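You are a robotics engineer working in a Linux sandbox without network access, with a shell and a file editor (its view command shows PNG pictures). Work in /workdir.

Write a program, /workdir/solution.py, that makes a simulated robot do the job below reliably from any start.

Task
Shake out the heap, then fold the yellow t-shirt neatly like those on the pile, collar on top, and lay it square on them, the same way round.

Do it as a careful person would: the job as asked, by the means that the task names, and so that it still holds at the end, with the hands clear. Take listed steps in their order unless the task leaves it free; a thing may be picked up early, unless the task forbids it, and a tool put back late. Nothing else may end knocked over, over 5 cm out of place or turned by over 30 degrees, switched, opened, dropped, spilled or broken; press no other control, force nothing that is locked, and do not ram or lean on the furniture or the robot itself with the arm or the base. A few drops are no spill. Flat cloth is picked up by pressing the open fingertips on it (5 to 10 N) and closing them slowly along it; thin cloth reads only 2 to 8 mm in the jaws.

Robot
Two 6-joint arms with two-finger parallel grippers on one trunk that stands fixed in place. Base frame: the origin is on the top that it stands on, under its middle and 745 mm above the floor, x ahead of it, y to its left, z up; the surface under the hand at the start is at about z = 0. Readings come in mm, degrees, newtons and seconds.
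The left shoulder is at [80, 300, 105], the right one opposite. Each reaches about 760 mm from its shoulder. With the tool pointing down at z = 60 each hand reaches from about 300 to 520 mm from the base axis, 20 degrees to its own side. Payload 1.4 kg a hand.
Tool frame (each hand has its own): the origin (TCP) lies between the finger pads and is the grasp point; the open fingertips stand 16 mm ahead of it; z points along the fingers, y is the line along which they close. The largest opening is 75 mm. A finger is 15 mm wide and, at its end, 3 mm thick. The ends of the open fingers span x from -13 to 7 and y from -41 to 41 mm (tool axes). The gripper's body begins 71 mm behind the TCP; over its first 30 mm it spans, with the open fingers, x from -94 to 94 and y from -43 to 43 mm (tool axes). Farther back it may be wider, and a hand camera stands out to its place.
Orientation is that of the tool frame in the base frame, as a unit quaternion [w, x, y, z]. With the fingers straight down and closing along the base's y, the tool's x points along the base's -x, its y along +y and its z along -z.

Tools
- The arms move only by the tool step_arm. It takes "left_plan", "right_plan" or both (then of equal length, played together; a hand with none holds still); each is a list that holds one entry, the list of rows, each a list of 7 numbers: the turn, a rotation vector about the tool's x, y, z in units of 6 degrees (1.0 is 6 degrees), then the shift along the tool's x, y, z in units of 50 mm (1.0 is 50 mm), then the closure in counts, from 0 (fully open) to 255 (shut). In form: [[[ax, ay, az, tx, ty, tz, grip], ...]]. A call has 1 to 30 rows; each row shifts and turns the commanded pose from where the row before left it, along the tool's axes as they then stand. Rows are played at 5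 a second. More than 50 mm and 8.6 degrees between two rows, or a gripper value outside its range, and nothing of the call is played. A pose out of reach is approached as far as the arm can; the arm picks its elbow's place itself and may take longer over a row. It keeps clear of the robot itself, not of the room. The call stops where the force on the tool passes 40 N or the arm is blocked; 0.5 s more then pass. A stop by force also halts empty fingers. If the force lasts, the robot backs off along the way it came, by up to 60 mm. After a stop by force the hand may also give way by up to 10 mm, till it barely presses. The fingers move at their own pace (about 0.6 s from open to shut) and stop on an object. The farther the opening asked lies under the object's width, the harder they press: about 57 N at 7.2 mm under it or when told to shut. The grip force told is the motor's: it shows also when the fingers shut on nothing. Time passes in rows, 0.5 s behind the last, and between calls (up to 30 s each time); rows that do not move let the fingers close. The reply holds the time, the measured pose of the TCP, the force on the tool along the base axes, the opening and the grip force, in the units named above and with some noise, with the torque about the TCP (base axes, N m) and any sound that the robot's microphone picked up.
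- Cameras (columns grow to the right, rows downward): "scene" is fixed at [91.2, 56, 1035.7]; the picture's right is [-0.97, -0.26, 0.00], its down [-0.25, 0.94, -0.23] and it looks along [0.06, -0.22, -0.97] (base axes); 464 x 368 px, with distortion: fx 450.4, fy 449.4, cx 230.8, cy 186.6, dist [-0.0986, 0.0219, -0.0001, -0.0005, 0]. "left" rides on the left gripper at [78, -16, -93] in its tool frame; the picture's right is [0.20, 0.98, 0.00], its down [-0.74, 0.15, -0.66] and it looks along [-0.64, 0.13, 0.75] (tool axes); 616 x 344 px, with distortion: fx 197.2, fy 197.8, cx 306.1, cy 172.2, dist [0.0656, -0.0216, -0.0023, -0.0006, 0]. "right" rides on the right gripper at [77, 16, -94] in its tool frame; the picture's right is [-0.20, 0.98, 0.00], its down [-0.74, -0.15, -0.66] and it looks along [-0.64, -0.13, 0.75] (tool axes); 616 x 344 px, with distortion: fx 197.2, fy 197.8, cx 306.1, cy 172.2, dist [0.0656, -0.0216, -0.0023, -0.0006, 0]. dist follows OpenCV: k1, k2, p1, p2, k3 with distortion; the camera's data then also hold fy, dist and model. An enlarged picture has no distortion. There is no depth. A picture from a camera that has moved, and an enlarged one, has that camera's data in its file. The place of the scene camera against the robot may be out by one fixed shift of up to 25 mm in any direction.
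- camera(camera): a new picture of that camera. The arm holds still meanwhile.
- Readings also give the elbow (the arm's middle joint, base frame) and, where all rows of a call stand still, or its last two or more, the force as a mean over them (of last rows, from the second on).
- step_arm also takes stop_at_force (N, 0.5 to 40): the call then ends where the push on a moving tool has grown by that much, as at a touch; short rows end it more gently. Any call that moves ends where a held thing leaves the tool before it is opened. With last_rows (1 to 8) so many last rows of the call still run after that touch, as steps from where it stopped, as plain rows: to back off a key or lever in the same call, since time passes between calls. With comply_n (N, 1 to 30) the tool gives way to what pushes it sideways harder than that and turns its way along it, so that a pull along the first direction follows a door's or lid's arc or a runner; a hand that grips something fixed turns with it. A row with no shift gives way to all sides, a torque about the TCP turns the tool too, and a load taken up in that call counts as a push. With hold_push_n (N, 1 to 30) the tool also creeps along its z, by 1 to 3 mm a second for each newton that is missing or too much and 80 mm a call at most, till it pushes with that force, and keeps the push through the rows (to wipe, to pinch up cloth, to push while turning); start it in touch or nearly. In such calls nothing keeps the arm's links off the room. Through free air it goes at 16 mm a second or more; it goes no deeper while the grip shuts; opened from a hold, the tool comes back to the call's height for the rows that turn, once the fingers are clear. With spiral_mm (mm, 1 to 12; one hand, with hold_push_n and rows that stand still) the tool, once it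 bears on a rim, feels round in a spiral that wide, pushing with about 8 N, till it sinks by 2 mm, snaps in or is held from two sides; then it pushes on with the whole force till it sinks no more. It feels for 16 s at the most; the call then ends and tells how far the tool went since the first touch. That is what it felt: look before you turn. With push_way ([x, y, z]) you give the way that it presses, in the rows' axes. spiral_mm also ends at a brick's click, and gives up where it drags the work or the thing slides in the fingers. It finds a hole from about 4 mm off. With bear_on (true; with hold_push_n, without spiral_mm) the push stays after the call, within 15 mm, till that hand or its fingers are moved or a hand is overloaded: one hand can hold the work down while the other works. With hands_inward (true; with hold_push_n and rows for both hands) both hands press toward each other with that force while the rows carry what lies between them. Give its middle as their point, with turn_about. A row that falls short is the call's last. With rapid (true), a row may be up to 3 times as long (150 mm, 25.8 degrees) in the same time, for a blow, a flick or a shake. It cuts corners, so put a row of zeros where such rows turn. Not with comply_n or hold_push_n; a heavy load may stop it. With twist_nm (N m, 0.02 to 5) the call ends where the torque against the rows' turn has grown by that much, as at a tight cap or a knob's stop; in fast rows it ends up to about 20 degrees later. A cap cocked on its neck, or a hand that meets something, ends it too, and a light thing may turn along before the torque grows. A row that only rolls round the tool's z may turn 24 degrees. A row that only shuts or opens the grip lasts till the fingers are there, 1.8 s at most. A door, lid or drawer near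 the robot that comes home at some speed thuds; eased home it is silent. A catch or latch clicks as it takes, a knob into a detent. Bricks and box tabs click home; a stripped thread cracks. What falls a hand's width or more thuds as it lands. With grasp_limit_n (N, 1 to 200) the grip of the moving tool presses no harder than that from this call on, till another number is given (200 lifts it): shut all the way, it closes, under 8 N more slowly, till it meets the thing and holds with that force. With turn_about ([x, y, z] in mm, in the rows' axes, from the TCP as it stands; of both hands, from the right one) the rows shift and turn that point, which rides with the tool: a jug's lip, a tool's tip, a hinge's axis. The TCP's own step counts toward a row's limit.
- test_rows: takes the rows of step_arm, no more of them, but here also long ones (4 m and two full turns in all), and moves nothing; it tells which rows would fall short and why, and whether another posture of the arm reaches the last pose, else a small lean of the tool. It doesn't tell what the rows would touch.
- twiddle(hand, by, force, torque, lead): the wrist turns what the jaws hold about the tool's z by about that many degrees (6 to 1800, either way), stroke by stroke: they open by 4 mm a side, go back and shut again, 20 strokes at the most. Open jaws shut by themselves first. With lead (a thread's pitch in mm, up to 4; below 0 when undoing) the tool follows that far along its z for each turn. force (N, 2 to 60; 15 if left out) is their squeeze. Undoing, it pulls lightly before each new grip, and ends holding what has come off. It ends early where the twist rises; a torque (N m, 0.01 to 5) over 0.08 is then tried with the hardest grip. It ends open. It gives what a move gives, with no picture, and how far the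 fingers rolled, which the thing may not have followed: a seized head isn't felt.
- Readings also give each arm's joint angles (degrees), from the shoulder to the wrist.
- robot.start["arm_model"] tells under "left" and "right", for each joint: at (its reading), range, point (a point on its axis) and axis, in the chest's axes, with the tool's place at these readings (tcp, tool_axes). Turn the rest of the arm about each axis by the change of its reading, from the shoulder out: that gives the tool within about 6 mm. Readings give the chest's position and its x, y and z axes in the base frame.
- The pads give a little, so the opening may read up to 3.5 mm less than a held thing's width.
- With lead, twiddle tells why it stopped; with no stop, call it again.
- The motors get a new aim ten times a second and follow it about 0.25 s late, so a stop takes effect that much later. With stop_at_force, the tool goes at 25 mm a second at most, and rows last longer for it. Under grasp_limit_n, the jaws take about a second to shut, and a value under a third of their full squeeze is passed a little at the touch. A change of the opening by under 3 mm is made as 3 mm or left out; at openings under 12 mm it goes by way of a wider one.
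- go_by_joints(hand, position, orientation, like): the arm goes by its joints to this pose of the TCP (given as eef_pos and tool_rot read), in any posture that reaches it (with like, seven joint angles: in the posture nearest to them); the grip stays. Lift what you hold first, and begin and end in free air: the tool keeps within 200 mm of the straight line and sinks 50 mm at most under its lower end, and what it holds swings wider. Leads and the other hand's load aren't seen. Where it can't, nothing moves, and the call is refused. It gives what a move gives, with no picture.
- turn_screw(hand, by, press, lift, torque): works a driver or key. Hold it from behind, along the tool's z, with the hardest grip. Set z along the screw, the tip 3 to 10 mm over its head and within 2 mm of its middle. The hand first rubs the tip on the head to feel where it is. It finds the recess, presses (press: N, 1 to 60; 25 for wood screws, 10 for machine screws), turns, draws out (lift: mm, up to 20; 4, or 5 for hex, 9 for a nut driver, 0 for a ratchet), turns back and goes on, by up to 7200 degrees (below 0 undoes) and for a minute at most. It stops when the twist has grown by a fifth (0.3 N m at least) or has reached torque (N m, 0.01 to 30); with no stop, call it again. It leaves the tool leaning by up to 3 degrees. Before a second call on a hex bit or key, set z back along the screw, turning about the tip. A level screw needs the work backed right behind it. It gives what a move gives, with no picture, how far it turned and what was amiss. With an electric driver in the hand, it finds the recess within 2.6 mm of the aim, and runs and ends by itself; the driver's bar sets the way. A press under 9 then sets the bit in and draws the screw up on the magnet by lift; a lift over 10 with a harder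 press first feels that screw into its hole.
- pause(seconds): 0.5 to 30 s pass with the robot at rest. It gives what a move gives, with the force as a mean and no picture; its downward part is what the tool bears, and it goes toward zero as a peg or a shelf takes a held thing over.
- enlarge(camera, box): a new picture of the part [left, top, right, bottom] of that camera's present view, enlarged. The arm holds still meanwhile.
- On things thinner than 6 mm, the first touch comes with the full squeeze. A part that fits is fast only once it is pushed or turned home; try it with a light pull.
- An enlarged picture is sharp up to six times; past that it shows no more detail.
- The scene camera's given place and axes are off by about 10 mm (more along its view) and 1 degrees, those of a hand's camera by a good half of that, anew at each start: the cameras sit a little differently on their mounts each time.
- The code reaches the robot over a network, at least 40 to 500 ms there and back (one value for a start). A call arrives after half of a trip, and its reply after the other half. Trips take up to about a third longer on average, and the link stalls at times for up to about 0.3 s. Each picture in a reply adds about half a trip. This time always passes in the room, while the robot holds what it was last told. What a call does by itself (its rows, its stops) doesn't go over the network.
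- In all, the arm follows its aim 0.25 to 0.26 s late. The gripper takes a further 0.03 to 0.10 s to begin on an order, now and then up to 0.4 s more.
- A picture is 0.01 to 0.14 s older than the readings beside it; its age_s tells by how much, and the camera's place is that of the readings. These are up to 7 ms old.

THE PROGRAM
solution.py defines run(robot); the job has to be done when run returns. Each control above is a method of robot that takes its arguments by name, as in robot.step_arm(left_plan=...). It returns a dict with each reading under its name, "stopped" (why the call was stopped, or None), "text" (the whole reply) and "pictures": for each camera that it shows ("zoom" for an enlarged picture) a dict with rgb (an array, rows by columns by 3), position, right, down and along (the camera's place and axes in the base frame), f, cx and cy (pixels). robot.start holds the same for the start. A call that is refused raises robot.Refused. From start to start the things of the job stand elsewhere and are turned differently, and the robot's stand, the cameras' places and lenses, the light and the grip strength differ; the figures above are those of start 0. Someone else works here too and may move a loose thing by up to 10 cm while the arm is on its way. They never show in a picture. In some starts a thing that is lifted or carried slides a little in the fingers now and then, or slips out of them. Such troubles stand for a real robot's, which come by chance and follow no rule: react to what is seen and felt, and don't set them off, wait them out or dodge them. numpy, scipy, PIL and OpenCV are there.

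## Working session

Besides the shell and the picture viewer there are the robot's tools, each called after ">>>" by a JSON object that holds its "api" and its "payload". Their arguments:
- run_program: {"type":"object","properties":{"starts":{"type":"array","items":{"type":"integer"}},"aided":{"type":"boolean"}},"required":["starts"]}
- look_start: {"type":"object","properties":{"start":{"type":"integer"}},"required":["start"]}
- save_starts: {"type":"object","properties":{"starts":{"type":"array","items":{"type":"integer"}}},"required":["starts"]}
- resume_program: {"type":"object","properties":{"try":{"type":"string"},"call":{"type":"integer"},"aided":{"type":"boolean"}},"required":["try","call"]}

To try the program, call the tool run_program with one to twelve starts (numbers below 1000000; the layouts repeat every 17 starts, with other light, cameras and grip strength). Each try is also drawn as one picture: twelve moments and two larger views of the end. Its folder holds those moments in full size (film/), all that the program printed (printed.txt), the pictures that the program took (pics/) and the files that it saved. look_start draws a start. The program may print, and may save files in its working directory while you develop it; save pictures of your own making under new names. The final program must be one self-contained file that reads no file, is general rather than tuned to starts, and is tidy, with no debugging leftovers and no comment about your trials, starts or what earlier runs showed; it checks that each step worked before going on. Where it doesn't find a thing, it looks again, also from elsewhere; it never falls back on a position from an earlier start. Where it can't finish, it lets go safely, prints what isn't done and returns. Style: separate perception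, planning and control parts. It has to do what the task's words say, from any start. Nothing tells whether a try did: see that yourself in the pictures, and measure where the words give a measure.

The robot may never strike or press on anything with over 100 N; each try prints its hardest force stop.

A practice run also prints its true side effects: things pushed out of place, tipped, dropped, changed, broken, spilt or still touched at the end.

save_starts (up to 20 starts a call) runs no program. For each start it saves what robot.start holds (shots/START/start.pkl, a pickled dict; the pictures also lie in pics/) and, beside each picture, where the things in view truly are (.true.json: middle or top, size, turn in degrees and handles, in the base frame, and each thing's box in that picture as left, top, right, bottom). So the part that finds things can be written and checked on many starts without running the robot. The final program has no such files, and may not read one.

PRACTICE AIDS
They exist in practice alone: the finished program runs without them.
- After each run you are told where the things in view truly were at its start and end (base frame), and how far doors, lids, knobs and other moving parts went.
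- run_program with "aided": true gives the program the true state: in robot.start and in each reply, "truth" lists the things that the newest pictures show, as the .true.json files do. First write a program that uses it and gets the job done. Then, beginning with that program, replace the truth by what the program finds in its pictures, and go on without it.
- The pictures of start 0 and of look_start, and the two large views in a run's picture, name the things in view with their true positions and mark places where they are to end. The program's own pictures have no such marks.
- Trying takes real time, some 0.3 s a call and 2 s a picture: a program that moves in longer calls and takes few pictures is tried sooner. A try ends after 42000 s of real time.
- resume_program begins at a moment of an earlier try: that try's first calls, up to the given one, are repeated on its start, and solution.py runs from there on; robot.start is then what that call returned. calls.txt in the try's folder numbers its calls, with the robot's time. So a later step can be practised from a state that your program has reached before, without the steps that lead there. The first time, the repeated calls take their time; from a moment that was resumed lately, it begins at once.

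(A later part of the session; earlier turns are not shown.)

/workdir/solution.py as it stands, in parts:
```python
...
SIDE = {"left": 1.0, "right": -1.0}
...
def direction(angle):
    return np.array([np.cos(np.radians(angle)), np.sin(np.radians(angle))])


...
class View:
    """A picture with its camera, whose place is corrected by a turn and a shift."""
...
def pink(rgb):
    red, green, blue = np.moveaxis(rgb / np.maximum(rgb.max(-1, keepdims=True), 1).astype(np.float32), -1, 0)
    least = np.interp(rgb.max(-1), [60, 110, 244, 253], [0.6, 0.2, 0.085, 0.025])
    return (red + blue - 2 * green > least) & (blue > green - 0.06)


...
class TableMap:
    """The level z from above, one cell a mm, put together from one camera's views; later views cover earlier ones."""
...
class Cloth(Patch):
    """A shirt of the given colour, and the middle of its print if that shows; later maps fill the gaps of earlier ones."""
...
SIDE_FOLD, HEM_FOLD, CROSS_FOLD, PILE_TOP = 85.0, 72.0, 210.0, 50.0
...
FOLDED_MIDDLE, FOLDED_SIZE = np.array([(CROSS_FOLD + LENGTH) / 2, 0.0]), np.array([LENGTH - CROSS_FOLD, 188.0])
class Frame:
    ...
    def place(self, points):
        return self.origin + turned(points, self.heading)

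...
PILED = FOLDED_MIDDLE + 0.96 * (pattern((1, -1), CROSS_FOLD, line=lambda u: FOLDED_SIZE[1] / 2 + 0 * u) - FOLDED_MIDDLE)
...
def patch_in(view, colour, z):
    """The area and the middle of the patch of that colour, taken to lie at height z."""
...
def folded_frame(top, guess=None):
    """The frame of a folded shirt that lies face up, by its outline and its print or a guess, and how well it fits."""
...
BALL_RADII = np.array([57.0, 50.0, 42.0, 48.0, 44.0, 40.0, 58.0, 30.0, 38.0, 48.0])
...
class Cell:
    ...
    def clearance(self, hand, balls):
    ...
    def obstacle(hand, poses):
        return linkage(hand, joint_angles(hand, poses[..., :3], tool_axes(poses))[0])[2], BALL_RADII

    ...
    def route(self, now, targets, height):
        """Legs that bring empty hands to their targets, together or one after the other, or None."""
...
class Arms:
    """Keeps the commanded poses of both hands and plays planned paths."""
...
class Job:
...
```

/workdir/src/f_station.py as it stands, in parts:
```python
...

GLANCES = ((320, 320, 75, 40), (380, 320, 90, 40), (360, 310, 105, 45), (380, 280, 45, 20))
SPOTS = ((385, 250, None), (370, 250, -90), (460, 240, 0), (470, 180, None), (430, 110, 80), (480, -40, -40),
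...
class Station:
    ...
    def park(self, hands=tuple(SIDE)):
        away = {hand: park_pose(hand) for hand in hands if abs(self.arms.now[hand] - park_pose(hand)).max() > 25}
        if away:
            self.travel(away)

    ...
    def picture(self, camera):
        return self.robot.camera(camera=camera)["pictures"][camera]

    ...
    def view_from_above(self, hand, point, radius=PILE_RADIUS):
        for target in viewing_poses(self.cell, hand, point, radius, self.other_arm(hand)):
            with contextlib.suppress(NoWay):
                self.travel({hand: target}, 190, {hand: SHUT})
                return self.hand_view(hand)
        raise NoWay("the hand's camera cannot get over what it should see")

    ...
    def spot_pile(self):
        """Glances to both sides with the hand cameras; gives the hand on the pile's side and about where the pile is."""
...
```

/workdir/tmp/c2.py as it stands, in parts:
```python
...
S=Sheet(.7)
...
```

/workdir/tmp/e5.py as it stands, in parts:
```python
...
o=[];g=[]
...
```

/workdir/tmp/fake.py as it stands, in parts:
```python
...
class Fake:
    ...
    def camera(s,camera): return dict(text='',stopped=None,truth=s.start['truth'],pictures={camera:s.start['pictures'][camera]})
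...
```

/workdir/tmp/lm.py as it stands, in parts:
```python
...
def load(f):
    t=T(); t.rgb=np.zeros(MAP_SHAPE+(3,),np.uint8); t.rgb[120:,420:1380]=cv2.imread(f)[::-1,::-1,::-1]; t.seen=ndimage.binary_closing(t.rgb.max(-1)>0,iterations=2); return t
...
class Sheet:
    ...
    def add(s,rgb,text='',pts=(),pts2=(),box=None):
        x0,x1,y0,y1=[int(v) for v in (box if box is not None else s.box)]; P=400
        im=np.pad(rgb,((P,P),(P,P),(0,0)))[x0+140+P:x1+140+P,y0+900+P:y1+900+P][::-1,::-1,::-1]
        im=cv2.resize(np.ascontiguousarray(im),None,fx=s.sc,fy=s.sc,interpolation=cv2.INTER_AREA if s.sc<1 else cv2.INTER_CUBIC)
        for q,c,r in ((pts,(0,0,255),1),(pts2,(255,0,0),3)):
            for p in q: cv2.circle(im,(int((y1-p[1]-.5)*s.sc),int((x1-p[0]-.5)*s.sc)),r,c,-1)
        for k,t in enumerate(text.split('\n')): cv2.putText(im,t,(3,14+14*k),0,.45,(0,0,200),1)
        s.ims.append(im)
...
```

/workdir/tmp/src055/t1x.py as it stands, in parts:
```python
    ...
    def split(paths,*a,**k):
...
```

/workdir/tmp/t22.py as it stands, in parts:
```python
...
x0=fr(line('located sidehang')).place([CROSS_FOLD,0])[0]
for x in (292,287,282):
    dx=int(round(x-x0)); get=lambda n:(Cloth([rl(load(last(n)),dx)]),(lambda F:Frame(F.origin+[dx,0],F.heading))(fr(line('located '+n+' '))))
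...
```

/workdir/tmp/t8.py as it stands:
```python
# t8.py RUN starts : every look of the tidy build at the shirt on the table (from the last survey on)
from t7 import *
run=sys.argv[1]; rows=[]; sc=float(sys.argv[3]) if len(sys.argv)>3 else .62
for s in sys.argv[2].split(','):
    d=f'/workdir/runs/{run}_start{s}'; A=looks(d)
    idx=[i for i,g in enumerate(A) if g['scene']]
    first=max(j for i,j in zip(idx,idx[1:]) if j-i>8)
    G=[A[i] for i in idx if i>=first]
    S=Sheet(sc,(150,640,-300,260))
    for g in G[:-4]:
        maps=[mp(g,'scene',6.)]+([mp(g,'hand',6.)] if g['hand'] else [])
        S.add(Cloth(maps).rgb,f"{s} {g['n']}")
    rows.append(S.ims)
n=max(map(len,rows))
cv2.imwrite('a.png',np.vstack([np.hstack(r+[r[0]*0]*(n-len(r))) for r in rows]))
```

>>> {"api": "resume_program", "payload": {"try": "055_start290", "call": 3}}

```text
start 290: the program crashed; ended at 5 s after 0 calls; force stops 0; side effects: none; picture: runs/057_start290/film.png
truly, at the start (base frame, mm): yellow t-shirt middle [217.0, -106.0, 28.0], its own corners (two of the hem, then the upper outer ends) [[277.0, -133.0, 2.0], [261.0, -42.0, 2.0], [234.0, -11.0, 1.0], [250.0, -194.0, 1.0]], the middle of its top edge [121.0, -72.0, 2.0], 21% lying open; folded pink t-shirt middle [385.0, -597.0, 39.0], turned 109.0 degrees; folded green t-shirt middle [376.0, -607.0, 18.0], turned 106.0 degrees; shirt board middle [382.0, -603.0, 4.0], turned 108.0 degrees
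truly, at the end (base frame, mm): yellow t-shirt middle [217.0, -106.0, 28.0], its own corners (two of the hem, then the upper outer ends) [[277.0, -133.0, 2.0], [261.0, -42.0, 2.0], [234.0, -11.0, 1.0], [250.0, -194.0, 1.0]], the middle of its top edge [121.0, -72.0, 2.0], 21% lying open; folded pink t-shirt middle [385.0, -597.0, 39.0], turned 109.0 degrees; folded green t-shirt middle [376.0, -607.0, 18.0], turned 106.0 degrees; shirt board middle [382.0, -603.0, 4.0], turned 108.0 degrees
Traceback (most recent call last):
  File "solution.py", line 2466, in run
    job = Job(robot)
  File "solution.py", line 2192, in __init__
    self.station = Station(robot)
                   ~~~~~~~^^^^^^^
  File "solution.py", line 1749, in __init__
    self.calibration = Calibration(View(robot.start["pictures"]["scene"]))
                                        ~~~~~~~~~~~~~~~~~~~~~~~^^^^^^^^^
KeyError: 'scene'
```

```bash
cd /workdir/tmp; cp sol_056.py ../solution.py; (python drybuilt.py /workdir/tmp/sol_056.py 0 > d0.txt 2>&1 & python drybuilt.py /workdir/tmp/sol_056.py 3 > d3.txt 2>&1 & wait); cat d0.txt d3.txt; cat > t26.py <<'EOF'
# the way from each start's first poses to the first glance
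from lm import *
from f_station import *
class R: pass
for s in range(17):
    r=R(); r.start=pickle.load(open(f'/workdir/shots/{s}/start.pkl','rb')); A=Arms(r); o=[]
    for x,y,spin,way in GLANCES[:2]:
        legs=A.cell.route(A.now,{h:np.array([x,y*k,150,spin*k,*(60*direction(way*k))]) for h,k in SIDE.items()},130.)
        o.append(legs and [(len(next(iter(l.values()))),round(min((A.cell.obstacle(h,p)[0][:,3:,2]-BALL_RADII[3:]).min() for h,p in l.items())),round(min(A.cell.clearance(h,A.cell.obstacle(h,p[2:])[0]).min() for h,p in l.items()))) for l in legs])
    print(s,A.now['left'][:3].round(),A.now['right'][:3].round(),o)
EOF
timeout 60 python t26.py; ls -dt ../runs/* | head -3
```

```text
0 sim 418.0 cpu 62.8 The shirt lies folded on the pile. []
3 sim 365.0 cpu 50.2 The shirt lies folded on the pile. []
0 [596. 299. 133.] [ 398. -298.  131.] [[(11, 30, -10)], [(14, 44, -4)]]
1 [598. 300. 134.] [ 399. -298.  131.] [[(11, 30, -10)], [(14, 43, -4)]]
2 [594. 300. 128.] [ 398. -297.  131.] [[(11, 37, -12)], [(11, 40, -9)]]
3 [398. 297. 133.] [ 580. -171.  132.] [[(11, 32, -10)], [(11, 30, -10)]]
4 [397. 297. 137.] [ 581. -171.  132.] [[(11, 33, -11)], [(11, 32, -11)]]
5 [399. 300. 132.] [ 399. -298.  131.] [[(29, 46, -12)], [(14, 101, -6)]]
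6 [399. 297. 127.] [ 594. -300.  127.] [[(11, 37, -12)], [(11, 40, -9)]]
7 [399. 298. 111.] [ 597. -299.  132.] [[(10, 45, -13)], [(15, 40, -8)]]
8 [596. 299. 134.] [ 398. -298.  131.] [[(11, 30, -11)], [(14, 44, -4)]]
9 [398. 298. 118.] [ 582. -170.  133.] [[(11, 28, -8)], [(18, 48, -17)]]
10 [400. 297. 114.] [ 596. -300.  132.] [[(11, 34, -11)], [(11, 43, -9)]]
11 [597. 299. 133.] [ 399. -297.  131.] [[(11, 30, -10)], [(14, 44, -4)]]
12 [389. 219. 117.] [ 400. -297.  131.] [[(12, 45, -12)], [(10, 64, -24)]]
13 [597. 298. 120.] [ 397. -298.  131.] [[(11, 31, -12)], [(11, 42, -9)]]
14 [398. 297. 137.] [ 578. -171.  130.] [[(11, 33, -11)], [(11, 31, -10)]]
15 [399. 298. 132.] [ 398. -297.  131.] [[(11, 50, -11)], [(14, 101, -6)]]
16 [398. 297. 137.] [ 594. -300.  129.] [[(11, 37, -13)], [(11, 42, -11)]]
../runs/057_start290
../runs/056_start299
../runs/055_start296
```

```bash
cd /workdir; sed -i 's/^GLANCES = ((320, 320, 75, 40), (380, 320, 90, 40),/GLANCES = ((380, 320, 90, 40), (320, 320, 75, 40),/' src/f_station.py; python tmp/build.py /workdir/tmp/sol_056.py; cp tmp/sol_056.py solution.py; cat >> solution.py <<'EOF'

GLANCES = GLANCES[1:]


def run(robot):
    robot.start["pictures"]["scene"] = robot.camera(camera="scene")["pictures"]["scene"]
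    job = Job(robot)
    hand, glimpsed = job.station.spot_pile()
    print(hand, glimpsed, {h: p.round() for h, p in job.arms.now.items()}, patch_in(View(job.station.picture(hand)), pink, 70.))
    job.cell.open_side = SIDE[hand]
    view = job.station.view_from_above(hand, glimpsed)
    print(patch_in(view, pink, PILE_TOP))
    pile, fit = folded_frame(Cloth([TableMap([view], 44.0)], pink))
    print(pile.place(FOLDED_MIDDLE), pile.heading, fit)
    job.station.park()
EOF
```

```text
2462 lines; longest 139
```

>>> {"api": "resume_program", "payload": {"try": "055_start299", "call": 3}}

```text
start 299: the program ran to its end; ended at 14 s after 10 calls; force stops 0; side effects: none; picture: runs/058_start299/film.png
truly, at the start (base frame, mm): yellow t-shirt middle [233.0, 32.0, 28.0], its own corners (two of the hem, then the upper outer ends) [[170.0, 49.0, 2.0], [199.0, -38.0, 2.0], [230.0, -65.0, 1.0], [188.0, 114.0, 1.0]], the middle of its top edge [333.0, 12.0, 2.0], 20% lying open; shirt board middle [101.0, 608.0, 4.0], turned -93.0 degrees
truly, at the end (base frame, mm): yellow t-shirt middle [233.0, 32.0, 28.0], its own corners (two of the hem, then the upper outer ends) [[170.0, 49.0, 2.0], [199.0, -38.0, 2.0], [230.0, -65.0, 1.0], [188.0, 114.0, 1.0]], the middle of its top edge [333.0, 12.0, 2.0], 20% lying open
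left [148.33122848 586.70122789] {'left': array([320., 320., 150.,  75.,  46.,  39.]), 'right': array([ 320., -320.,  150.,  -75.,   46.,  -39.])} (28293.0, array([133.63701269, 540.1501078 ]))
(39171.0, array([ 60.88177478, 640.2544995 ]))
[ 63.26027637 650.59732342] -3.5979837376684998 0.7411764705882353
```

>>> {"api": "resume_program", "payload": {"try": "055_start290", "call": 3}}

```text
start 290: the program ran to its end; ended at 14 s after 10 calls; force stops 0; side effects: none; picture: runs/059_start290/film.png
truly, at the start (base frame, mm): yellow t-shirt middle [217.0, -106.0, 28.0], its own corners (two of the hem, then the upper outer ends) [[277.0, -133.0, 2.0], [261.0, -42.0, 2.0], [234.0, -11.0, 1.0], [250.0, -194.0, 1.0]], the middle of its top edge [121.0, -72.0, 2.0], 21% lying open; folded pink t-shirt middle [385.0, -597.0, 39.0], turned 109.0 degrees; folded green t-shirt middle [376.0, -607.0, 18.0], turned 106.0 degrees; shirt board middle [382.0, -603.0, 4.0], turned 108.0 degrees
truly, at the end (base frame, mm): yellow t-shirt middle [217.0, -106.0, 28.0], its own corners (two of the hem, then the upper outer ends) [[277.0, -133.0, 2.0], [261.0, -42.0, 2.0], [234.0, -11.0, 1.0], [250.0, -194.0, 1.0]], the middle of its top edge [121.0, -72.0, 2.0], 21% lying open; folded pink t-shirt middle [385.0, -597.0, 39.0], turned 109.0 degrees; folded green t-shirt middle [376.0, -607.0, 18.0], turned 106.0 degrees; shirt board middle [382.0, -603.0, 4.0], turned 108.0 degrees
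right [ 356.25550486 -483.74499107] {'left': array([320., 320., 150.,  75.,  46.,  39.]), 'right': array([ 320., -320.,  150.,  -75.,   46.,  -39.])} (19459.0, array([ 356.83817257, -484.31902975]))
(32752.0, array([ 392.02949438, -573.15229604]))
[ 386.20723792 -585.7712099 ] -160.92504493751557 0.9634146341463414
```

```bash
cd /workdir/tmp; cp sol_056.py ../solution.py; sed -i 's/for x in (292,287,282)/for x in (312,296)/' t22.py; (for n in 053_271 052_264; do timeout 50 python t22.py $n 2>&1 | tail -n 2 & done; wait); tail -n 12 ../solution.py
```

```text
053_271 312 True [True, True] ((124, 9, 27, 27), [40, 0])
053_271 296 True [True, True] ((124, 9, 27, 27), [28, -8])
052_264 312 True [True, True] ((124, 9, 27, 27), [32, -4])
052_264 296 True [True, True] ((124, 9, 27, 27), [28, -8])
        if self.off_home() > 22:
            self.return_pile()


def run(robot):
    job, troubles = Job(robot), []
    for part in (job.do, job.tidy_up, job.station.withdraw):
        try:
            part()
        except (Setback, robot.Refused) as trouble:
            troubles.append(str(trouble))
    print(f"Not done: {'; '.join(troubles)}." if troubles else "The shirt lies folded on the pile.")
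```

```bash
cd /workdir/tmp; python - <<'EOF'
from lm import *
import os
fs=sorted(glob.glob('/workdir/runs/058_start299/pics/*_left.png'),key=lambda f:int(os.path.basename(f).split('_')[0]))[-2:]
ims=[]
for f in fs:
    im=cv2.imread(f); m=pink(cv2.GaussianBlur(im[...,::-1].copy(),(0,0),1.)); im2=im.copy(); im2[m]=(0,0,255); ims.append(np.hstack([im,im2]))
c=Cloth([TableMap([View(picture(fs[-1]))],44.)],pink); F,fit=folded_frame(c); S=Sheet(1.,(-120,240,460,820)); S.add(c.rgb,'',c.outline,F.place(PILED))
ims.append(np.pad(S.ims[0],((0,0),(0,1232-360),(0,0))))
cv2.imwrite('b.png',np.vstack(ims))
EOF
cmp ../solution.py sol_056.py && echo same; rm -rf src056; cp -r ../src src056
```

```text
same
```

View /workdir/tmp/b.png

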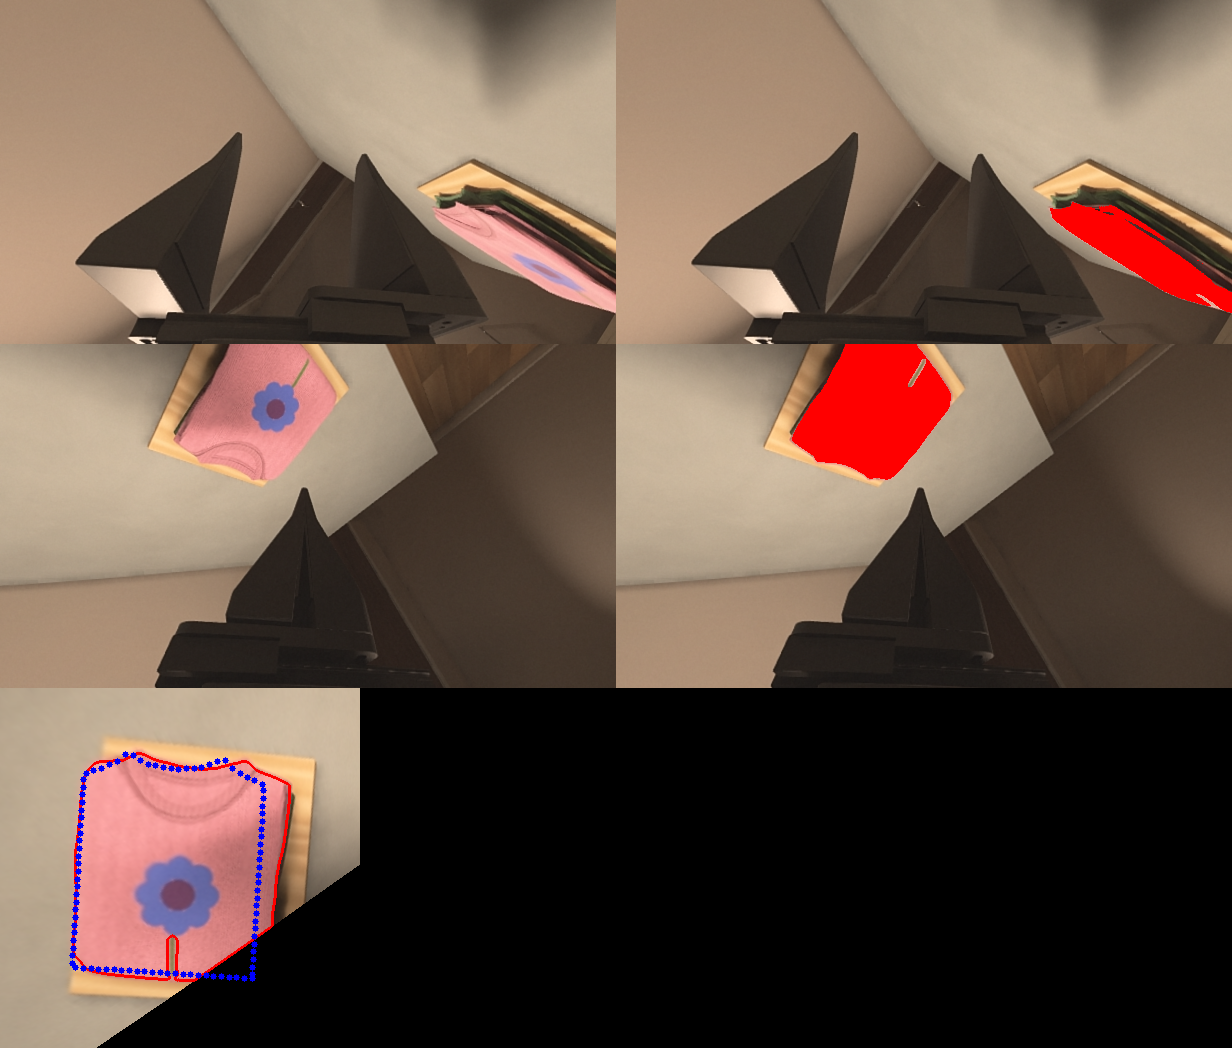

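>>> {"api": "run_program", "payload": {"starts": [313,314,315,316,317,318,319,320,321,322]}}

```text
start 313: the program ran to its end; ended at 587 s after 361 calls; force stops 0; side effects: none; picture: runs/060_start313/film.png
truly, at the start (base frame, mm): yellow t-shirt middle [325.0, 90.0, 28.0], its own corners (two of the hem, then the upper outer ends) [[260.0, 91.0, 2.0], [309.0, 14.0, 2.0], [346.0, -5.0, 1.0], [262.0, 158.0, 1.0]], the middle of its top edge [427.0, 94.0, 2.0], 21% lying open; folded pink t-shirt middle [172.0, 663.0, 39.0], turned -69.0 degrees; folded green t-shirt middle [181.0, 672.0, 18.0], turned -72.0 degrees; shirt board middle [175.0, 670.0, 4.0], turned -70.0 degrees
truly, at the end (base frame, mm): yellow t-shirt middle [152.0, 666.0, 64.0], its own corners (two of the hem, then the upper outer ends) [[216.0, 730.0, 51.0], [273.0, 618.0, 51.0], [149.0, 728.0, 66.0], [241.0, 669.0, 60.0]], the middle of its top edge [254.0, 699.0, 51.0], 28% lying open
The shirt lies folded on the pile.

start 314: the program ran to its end; ended at 405 s after 293 calls; force stops 0; side effects: none; picture: runs/060_start314/film.png
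truly, at the start (base frame, mm): yellow t-shirt middle [252.0, 7.0, 28.0], its own corners (two of the hem, then the upper outer ends) [[316.0, -9.0, 2.0], [284.0, 78.0, 2.0], [253.0, 104.0, 1.0], [299.0, -74.0, 1.0]], the middle of its top edge [151.0, 25.0, 2.0], 21% lying open; folded pink t-shirt middle [380.0, -575.0, 39.0], turned 116.0 degrees; folded green t-shirt middle [373.0, -581.0, 18.0], turned 113.0 degrees; shirt board middle [377.0, -582.0, 4.0], turned 114.0 degrees
truly, at the end (base frame, mm): yellow t-shirt middle [388.0, -564.0, 65.0], its own corners (two of the hem, then the upper outer ends) [[316.0, -631.0, 52.0], [280.0, -534.0, 54.0], [388.0, -588.0, 73.0], [346.0, -568.0, 73.0]], the middle of its top edge [277.0, -606.0, 50.0], 28% lying open; folded pink t-shirt middle [387.0, -569.0, 39.0], turned 103.0 degrees; folded green t-shirt middle [376.0, -583.0, 18.0], turned 100.0 degrees; shirt board middle [382.0, -576.0, 4.0], turned 102.0 degrees
The shirt lies folded on the pile.

start 315: the program ran to its end; ended at 556 s after 396 calls; force stops 0; side effects: none; picture: runs/060_start315/film.png
truly, at the start (base frame, mm): yellow t-shirt middle [258.0, 33.0, 28.0], its own corners (two of the hem, then the upper outer ends) [[205.0, 72.0, 2.0], [202.0, -20.0, 2.0], [222.0, -56.0, 1.0], [245.0, 126.0, 1.0]], the middle of its top edge [345.0, -20.0, 2.0], 21% lying open
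truly, at the end (base frame, mm): yellow t-shirt middle [55.0, 585.0, 63.0], its own corners (two of the hem, then the upper outer ends) [[134.0, 608.0, 66.0], [140.0, 515.0, 58.0], [106.0, 628.0, 64.0], [136.0, 542.0, 63.0]], the middle of its top edge [159.0, 547.0, 51.0], 27% lying open
The shirt lies folded on the pile.

start 316: the program ran to its end; ended at 536 s after 326 calls; force stops 0; side effects: none; picture: runs/060_start316/film.png
truly, at the start (base frame, mm): yellow t-shirt middle [233.0, 32.0, 28.0], its own corners (two of the hem, then the upper outer ends) [[170.0, 49.0, 2.0], [199.0, -38.0, 2.0], [230.0, -65.0, 1.0], [188.0, 114.0, 1.0]], the middle of its top edge [333.0, 12.0, 2.0], 20% lying open; folded pink t-shirt middle [96.0, 604.0, 39.0], turned -92.0 degrees; folded green t-shirt middle [106.0, 605.0, 18.0], turned -94.0 degrees; shirt board middle [101.0, 608.0, 4.0], turned -93.0 degrees
truly, at the end (base frame, mm): yellow t-shirt middle [93.0, 613.0, 64.0], its own corners (two of the hem, then the upper outer ends) [[203.0, 667.0, 62.0], [186.0, 556.0, 57.0], [137.0, 665.0, 63.0], [152.0, 562.0, 68.0]], the middle of its top edge [195.0, 597.0, 52.0], 27% lying open
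The shirt lies folded on the pile.

start 317: the program ran to its end; ended at 441 s after 292 calls; force stops 0; side effects: none; picture: runs/060_start317/film.png
truly, at the start (base frame, mm): yellow t-shirt middle [179.0, -80.0, 28.0], its own corners (two of the hem, then the upper outer ends) [[244.0, -88.0, 2.0], [202.0, -7.0, 2.0], [168.0, 15.0, 1.0], [236.0, -155.0, 1.0]], the middle of its top edge [77.0, -76.0, 2.0], 20% lying open; folded pink t-shirt middle [346.0, -551.0, 39.0], turned 90.0 degrees; folded green t-shirt middle [336.0, -553.0, 18.0], turned 87.0 degrees; shirt board middle [340.0, -555.0, 4.0], turned 88.0 degrees
truly, at the end (base frame, mm): yellow t-shirt middle [348.0, -547.0, 66.0], its own corners (two of the hem, then the upper outer ends) [[252.0, -561.0, 60.0], [296.0, -505.0, 53.0], [301.0, -593.0, 69.0], [300.0, -495.0, 78.0]], the middle of its top edge [226.0, -552.0, 49.0], 27% lying open; folded pink t-shirt middle [340.0, -547.0, 39.0], turned 89.0 degrees; folded green t-shirt middle [330.0, -550.0, 18.0], turned 87.0 degrees; shirt board middle [335.0, -553.0, 4.0], turned 88.0 degrees
The shirt lies folded on the pile.

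start 318: the program ran to its end; ended at 417 s after 286 calls; force stops 0; side effects: none; picture: runs/060_start318/film.png
truly, at the start (base frame, mm): yellow t-shirt middle [169.0, 35.0, 28.0], its own corners (two of the hem, then the upper outer ends) [[227.0, 5.0, 2.0], [216.0, 96.0, 2.0], [192.0, 129.0, 1.0], [196.0, -54.0, 1.0]], the middle of its top edge [75.0, 75.0, 2.0], 20% lying open; folded pink t-shirt middle [333.0, -559.0, 39.0], turned 84.0 degrees; folded green t-shirt middle [323.0, -557.0, 18.0], turned 81.0 degrees; shirt board middle [327.0, -563.0, 4.0], turned 83.0 degrees
truly, at the end (base frame, mm): yellow t-shirt middle [328.0, -566.0, 64.0], its own corners (two of the hem, then the upper outer ends) [[238.0, -590.0, 66.0], [238.0, -493.0, 54.0], [275.0, -596.0, 65.0], [285.0, -530.0, 63.0]], the middle of its top edge [220.0, -557.0, 51.0], 27% lying open; folded pink t-shirt middle [321.0, -564.0, 39.0], turned 83.0 degrees; folded green t-shirt middle [311.0, -561.0, 18.0], turned 80.0 degrees; shirt board middle [315.0, -569.0, 4.0], turned 82.0 degrees
The shirt lies folded on the pile.

start 319: the program ran to its end; ended at 466 s after 304 calls; force stops 0; side effects: none; picture: runs/060_start319/film.png
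truly, at the start (base frame, mm): yellow t-shirt middle [180.0, -20.0, 28.0], its own corners (two of the hem, then the upper outer ends) [[241.0, -44.0, 2.0], [222.0, 46.0, 2.0], [194.0, 76.0, 1.0], [216.0, -106.0, 1.0]], the middle of its top edge [83.0, 10.0, 2.0], 20% lying open; folded pink t-shirt middle [403.0, -598.0, 39.0], turned 60.0 degrees; folded green t-shirt middle [395.0, -601.0, 18.0], turned 58.0 degrees; shirt board middle [396.0, -599.0, 4.0], turned 59.0 degrees
truly, at the end (base frame, mm): yellow t-shirt middle [418.0, -604.0, 67.0], its own corners (two of the hem, then the upper outer ends) [[353.0, -617.0, 52.0], [350.0, -547.0, 62.0], [350.0, -635.0, 71.0], [390.0, -541.0, 79.0]], the middle of its top edge [314.0, -540.0, 51.0], 25% lying open; folded pink t-shirt middle [405.0, -598.0, 39.0], turned 71.0 degrees; folded green t-shirt middle [396.0, -601.0, 18.0], turned 68.0 degrees; shirt board middle [399.0, -602.0, 4.0], turned 70.0 degrees
The shirt lies folded on the pile.

start 320: the program ran to its end; ended at 536 s after 321 calls; force stops 0; side effects: none; picture: runs/060_start320/film.png
truly, at the start (base frame, mm): yellow t-shirt middle [235.0, 43.0, 28.0], its own corners (two of the hem, then the upper outer ends) [[171.0, 58.0, 2.0], [203.0, -28.0, 2.0], [235.0, -54.0, 1.0], [187.0, 123.0, 1.0]], the middle of its top edge [336.0, 26.0, 2.0], 20% lying open
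truly, at the end (base frame, mm): yellow t-shirt middle [64.0, 573.0, 64.0], its own corners (two of the hem, then the upper outer ends) [[157.0, 621.0, 63.0], [136.0, 544.0, 61.0], [91.0, 636.0, 60.0], [135.0, 542.0, 69.0]], the middle of its top edge [173.0, 570.0, 51.0], 26% lying open
The shirt lies folded on the pile.

start 321: the program ran to its end; ended at 426 s after 263 calls; force stops 0; side effects: none; picture: runs/060_start321/film.png
truly, at the start (base frame, mm): yellow t-shirt middle [225.0, 96.0, 28.0], its own corners (two of the hem, then the upper outer ends) [[290.0, 99.0, 2.0], [235.0, 173.0, 2.0], [198.0, 189.0, 1.0], [293.0, 32.0, 1.0]], the middle of its top edge [123.0, 84.0, 2.0], 21% lying open; folded pink t-shirt middle [394.0, -455.0, 39.0], turned 105.0 degrees; folded green t-shirt middle [384.0, -467.0, 18.0], turned 102.0 degrees; shirt board middle [390.0, -460.0, 4.0], turned 104.0 degrees
truly, at the end (base frame, mm): yellow t-shirt middle [404.0, -450.0, 65.0], its own corners (two of the hem, then the upper outer ends) [[328.0, -529.0, 51.0], [288.0, -427.0, 59.0], [369.0, -503.0, 75.0], [348.0, -413.0, 68.0]], the middle of its top edge [298.0, -475.0, 51.0], 25% lying open; folded pink t-shirt middle [390.0, -451.0, 39.0], turned 105.0 degrees; folded green t-shirt middle [380.0, -468.0, 18.0], turned 102.0 degrees; shirt board middle [386.0, -462.0, 4.0], turned 104.0 degrees
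The shirt lies folded on the pile.

start 322: the program ran to its end; ended at 726 s after 468 calls; force stops 0; side effects: none; picture: runs/060_start322/film.png
truly, at the start (base frame, mm): yellow t-shirt middle [342.0, 52.0, 28.0], its own corners (two of the hem, then the upper outer ends) [[277.0, 62.0, 2.0], [316.0, -21.0, 2.0], [350.0, -44.0, 1.0], [288.0, 128.0, 1.0]], the middle of its top edge [443.0, 44.0, 2.0], 20% lying open; folded pink t-shirt middle [149.0, 578.0, 39.0], turned -96.0 degrees; folded green t-shirt middle [159.0, 575.0, 18.0], turned -98.0 degrees; shirt board middle [154.0, 582.0, 4.0], turned -97.0 degrees
truly, at the end (base frame, mm): yellow t-shirt middle [147.0, 556.0, 66.0], its own corners (two of the hem, then the upper outer ends) [[207.0, 560.0, 59.0], [177.0, 524.0, 73.0], [214.0, 597.0, 51.0], [187.0, 509.0, 76.0]], the middle of its top edge [268.0, 563.0, 33.0], 26% lying open; folded pink t-shirt middle [144.0, 587.0, 39.0], turned -89.0 degrees
The shirt lies folded on the pile.
```

```bash
cd /workdir/tmp; timeout 150 python t7.py 060 2>&1 | tail -n 14; cmp ../solution.py sol_056.py && echo "solution.py is the tried file"
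```

```text
060 314 R scene fold   3 collar  18 right  10 left  13 size [250. 212.] pink [229. 192.] 1.0
060 317 R scene fold   2 collar  16 right   6 left   3 size [247. 198.] pink [226. 193.] 1.0
060 318 R scene fold   3 collar   8 right   7 left  10 size [240. 207.] pink [226. 188.] 1.0
060 319 R scene fold   8 collar   4 right  -2 left  -4 size [240. 183.] pink [226. 190.] 1.0
060 321 R scene fold   8 collar   2 right -13 left   3 size [239. 179.] pink [225. 187.] 0.99
060 313 L scene fold   0 collar  -7 right  10 left  12 size [222. 212.] pink [223. 183.] 1.0
060 315 L scene fold   1 collar   4 right  12 left   9 size [234. 209.] pink [227. 190.] 1.0
060 316 L scene fold  -6 collar   8 right   3 left   5 size [231. 198.] pink [222. 182.] 1.0
060 320 L scene fold  -0 collar   2 right  -2 left   9 size [230. 197.] pink [226. 185.] 1.0
060 322 L scene fold -12 collar  16 right  25 left -25 size [233. 189.] pink [222. 185.] 0.99
solution.py is the tried file
```

View /workdir/tmp/a.png

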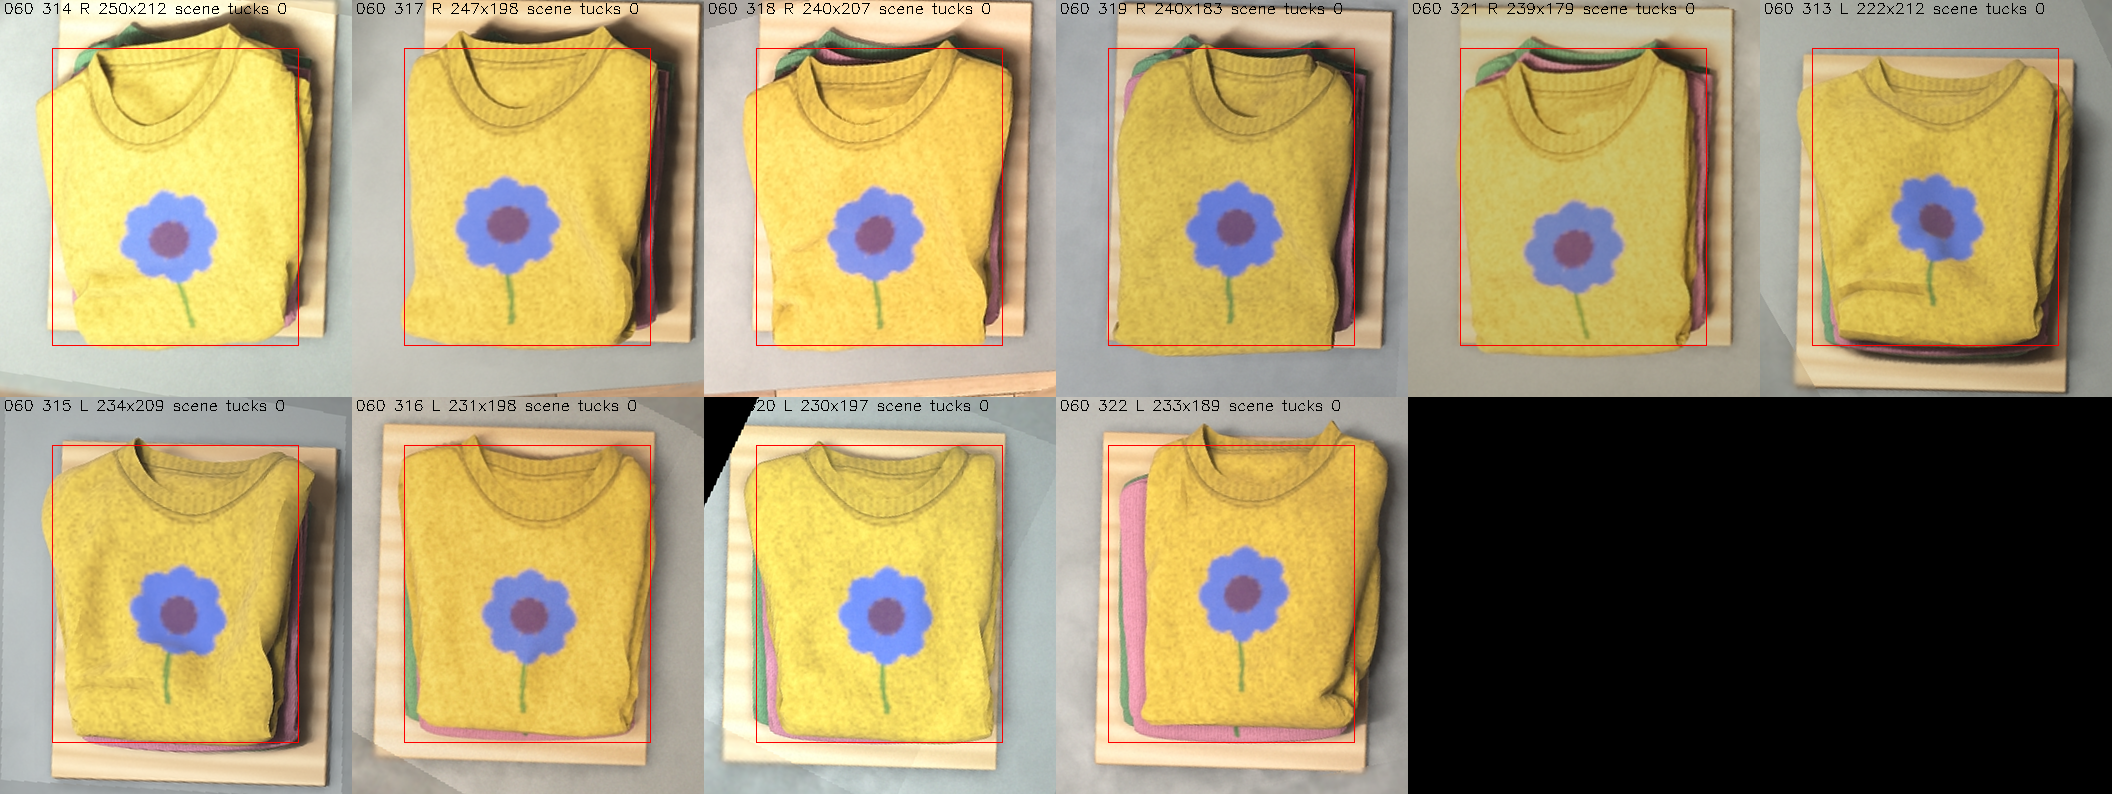

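View /workdir/tmp/c.png

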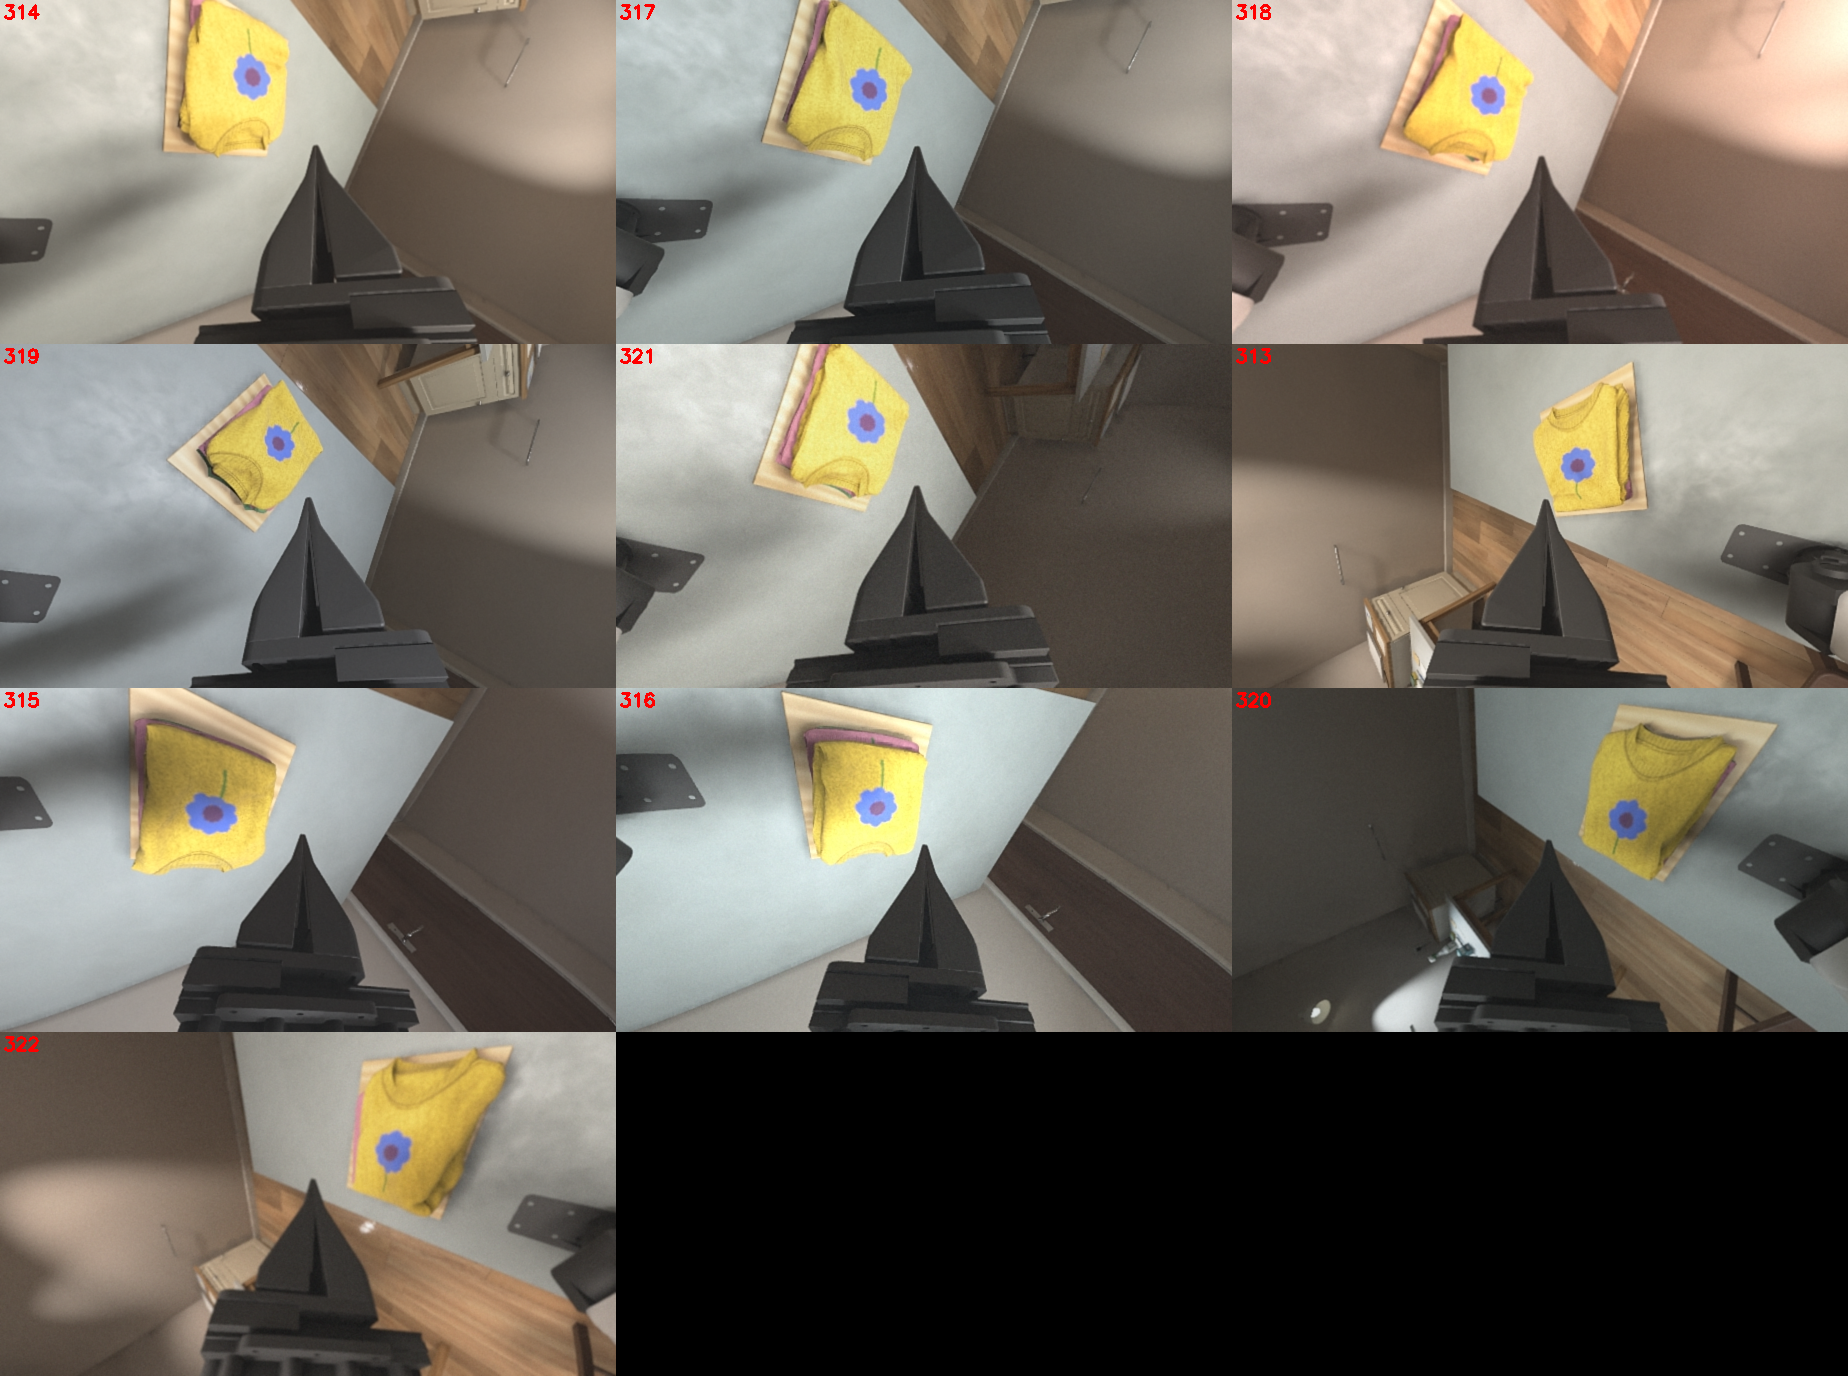

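```bash
cd /workdir/tmp; timeout 100 python t8.py 060 322 2>&1 | tail -n 3; cd ..; cat runs/060_start*/printed.txt | sort | uniq -c; ls runs/060_start322; awk '{$1="";$2="";print}' runs/060_start*/calls.txt | sort | uniq -c; grep -n -i "DEV\b\|open(\|truth\|pickle\|imwrite\|TODO\|robot\.note\|V\.get" solution.py; grep -n "^import\|^from\|print(" solution.py
```

```text
     10 The shirt lies folded on the pile.
calls.txt
film
film.png
pics
printed.txt
solution.py
    623   s camera
    414   s enlarge
    181   s go_by_joints
   2092   s step_arm
5:import contextlib
6:import itertools
7:import re
8:from typing import NamedTuple
10:import cv2
11:import numpy as np
12:from scipy import ndimage
13:from scipy.optimize import least_squares
14:from scipy.spatial.distance import cdist
15:from scipy.spatial.transform import Rotation
2446:                print(f"Starting over: {trouble}.")
2462:    print(f"Not done: {'; '.join(troubles)}." if troubles else "The shirt lies folded on the pile.")
```

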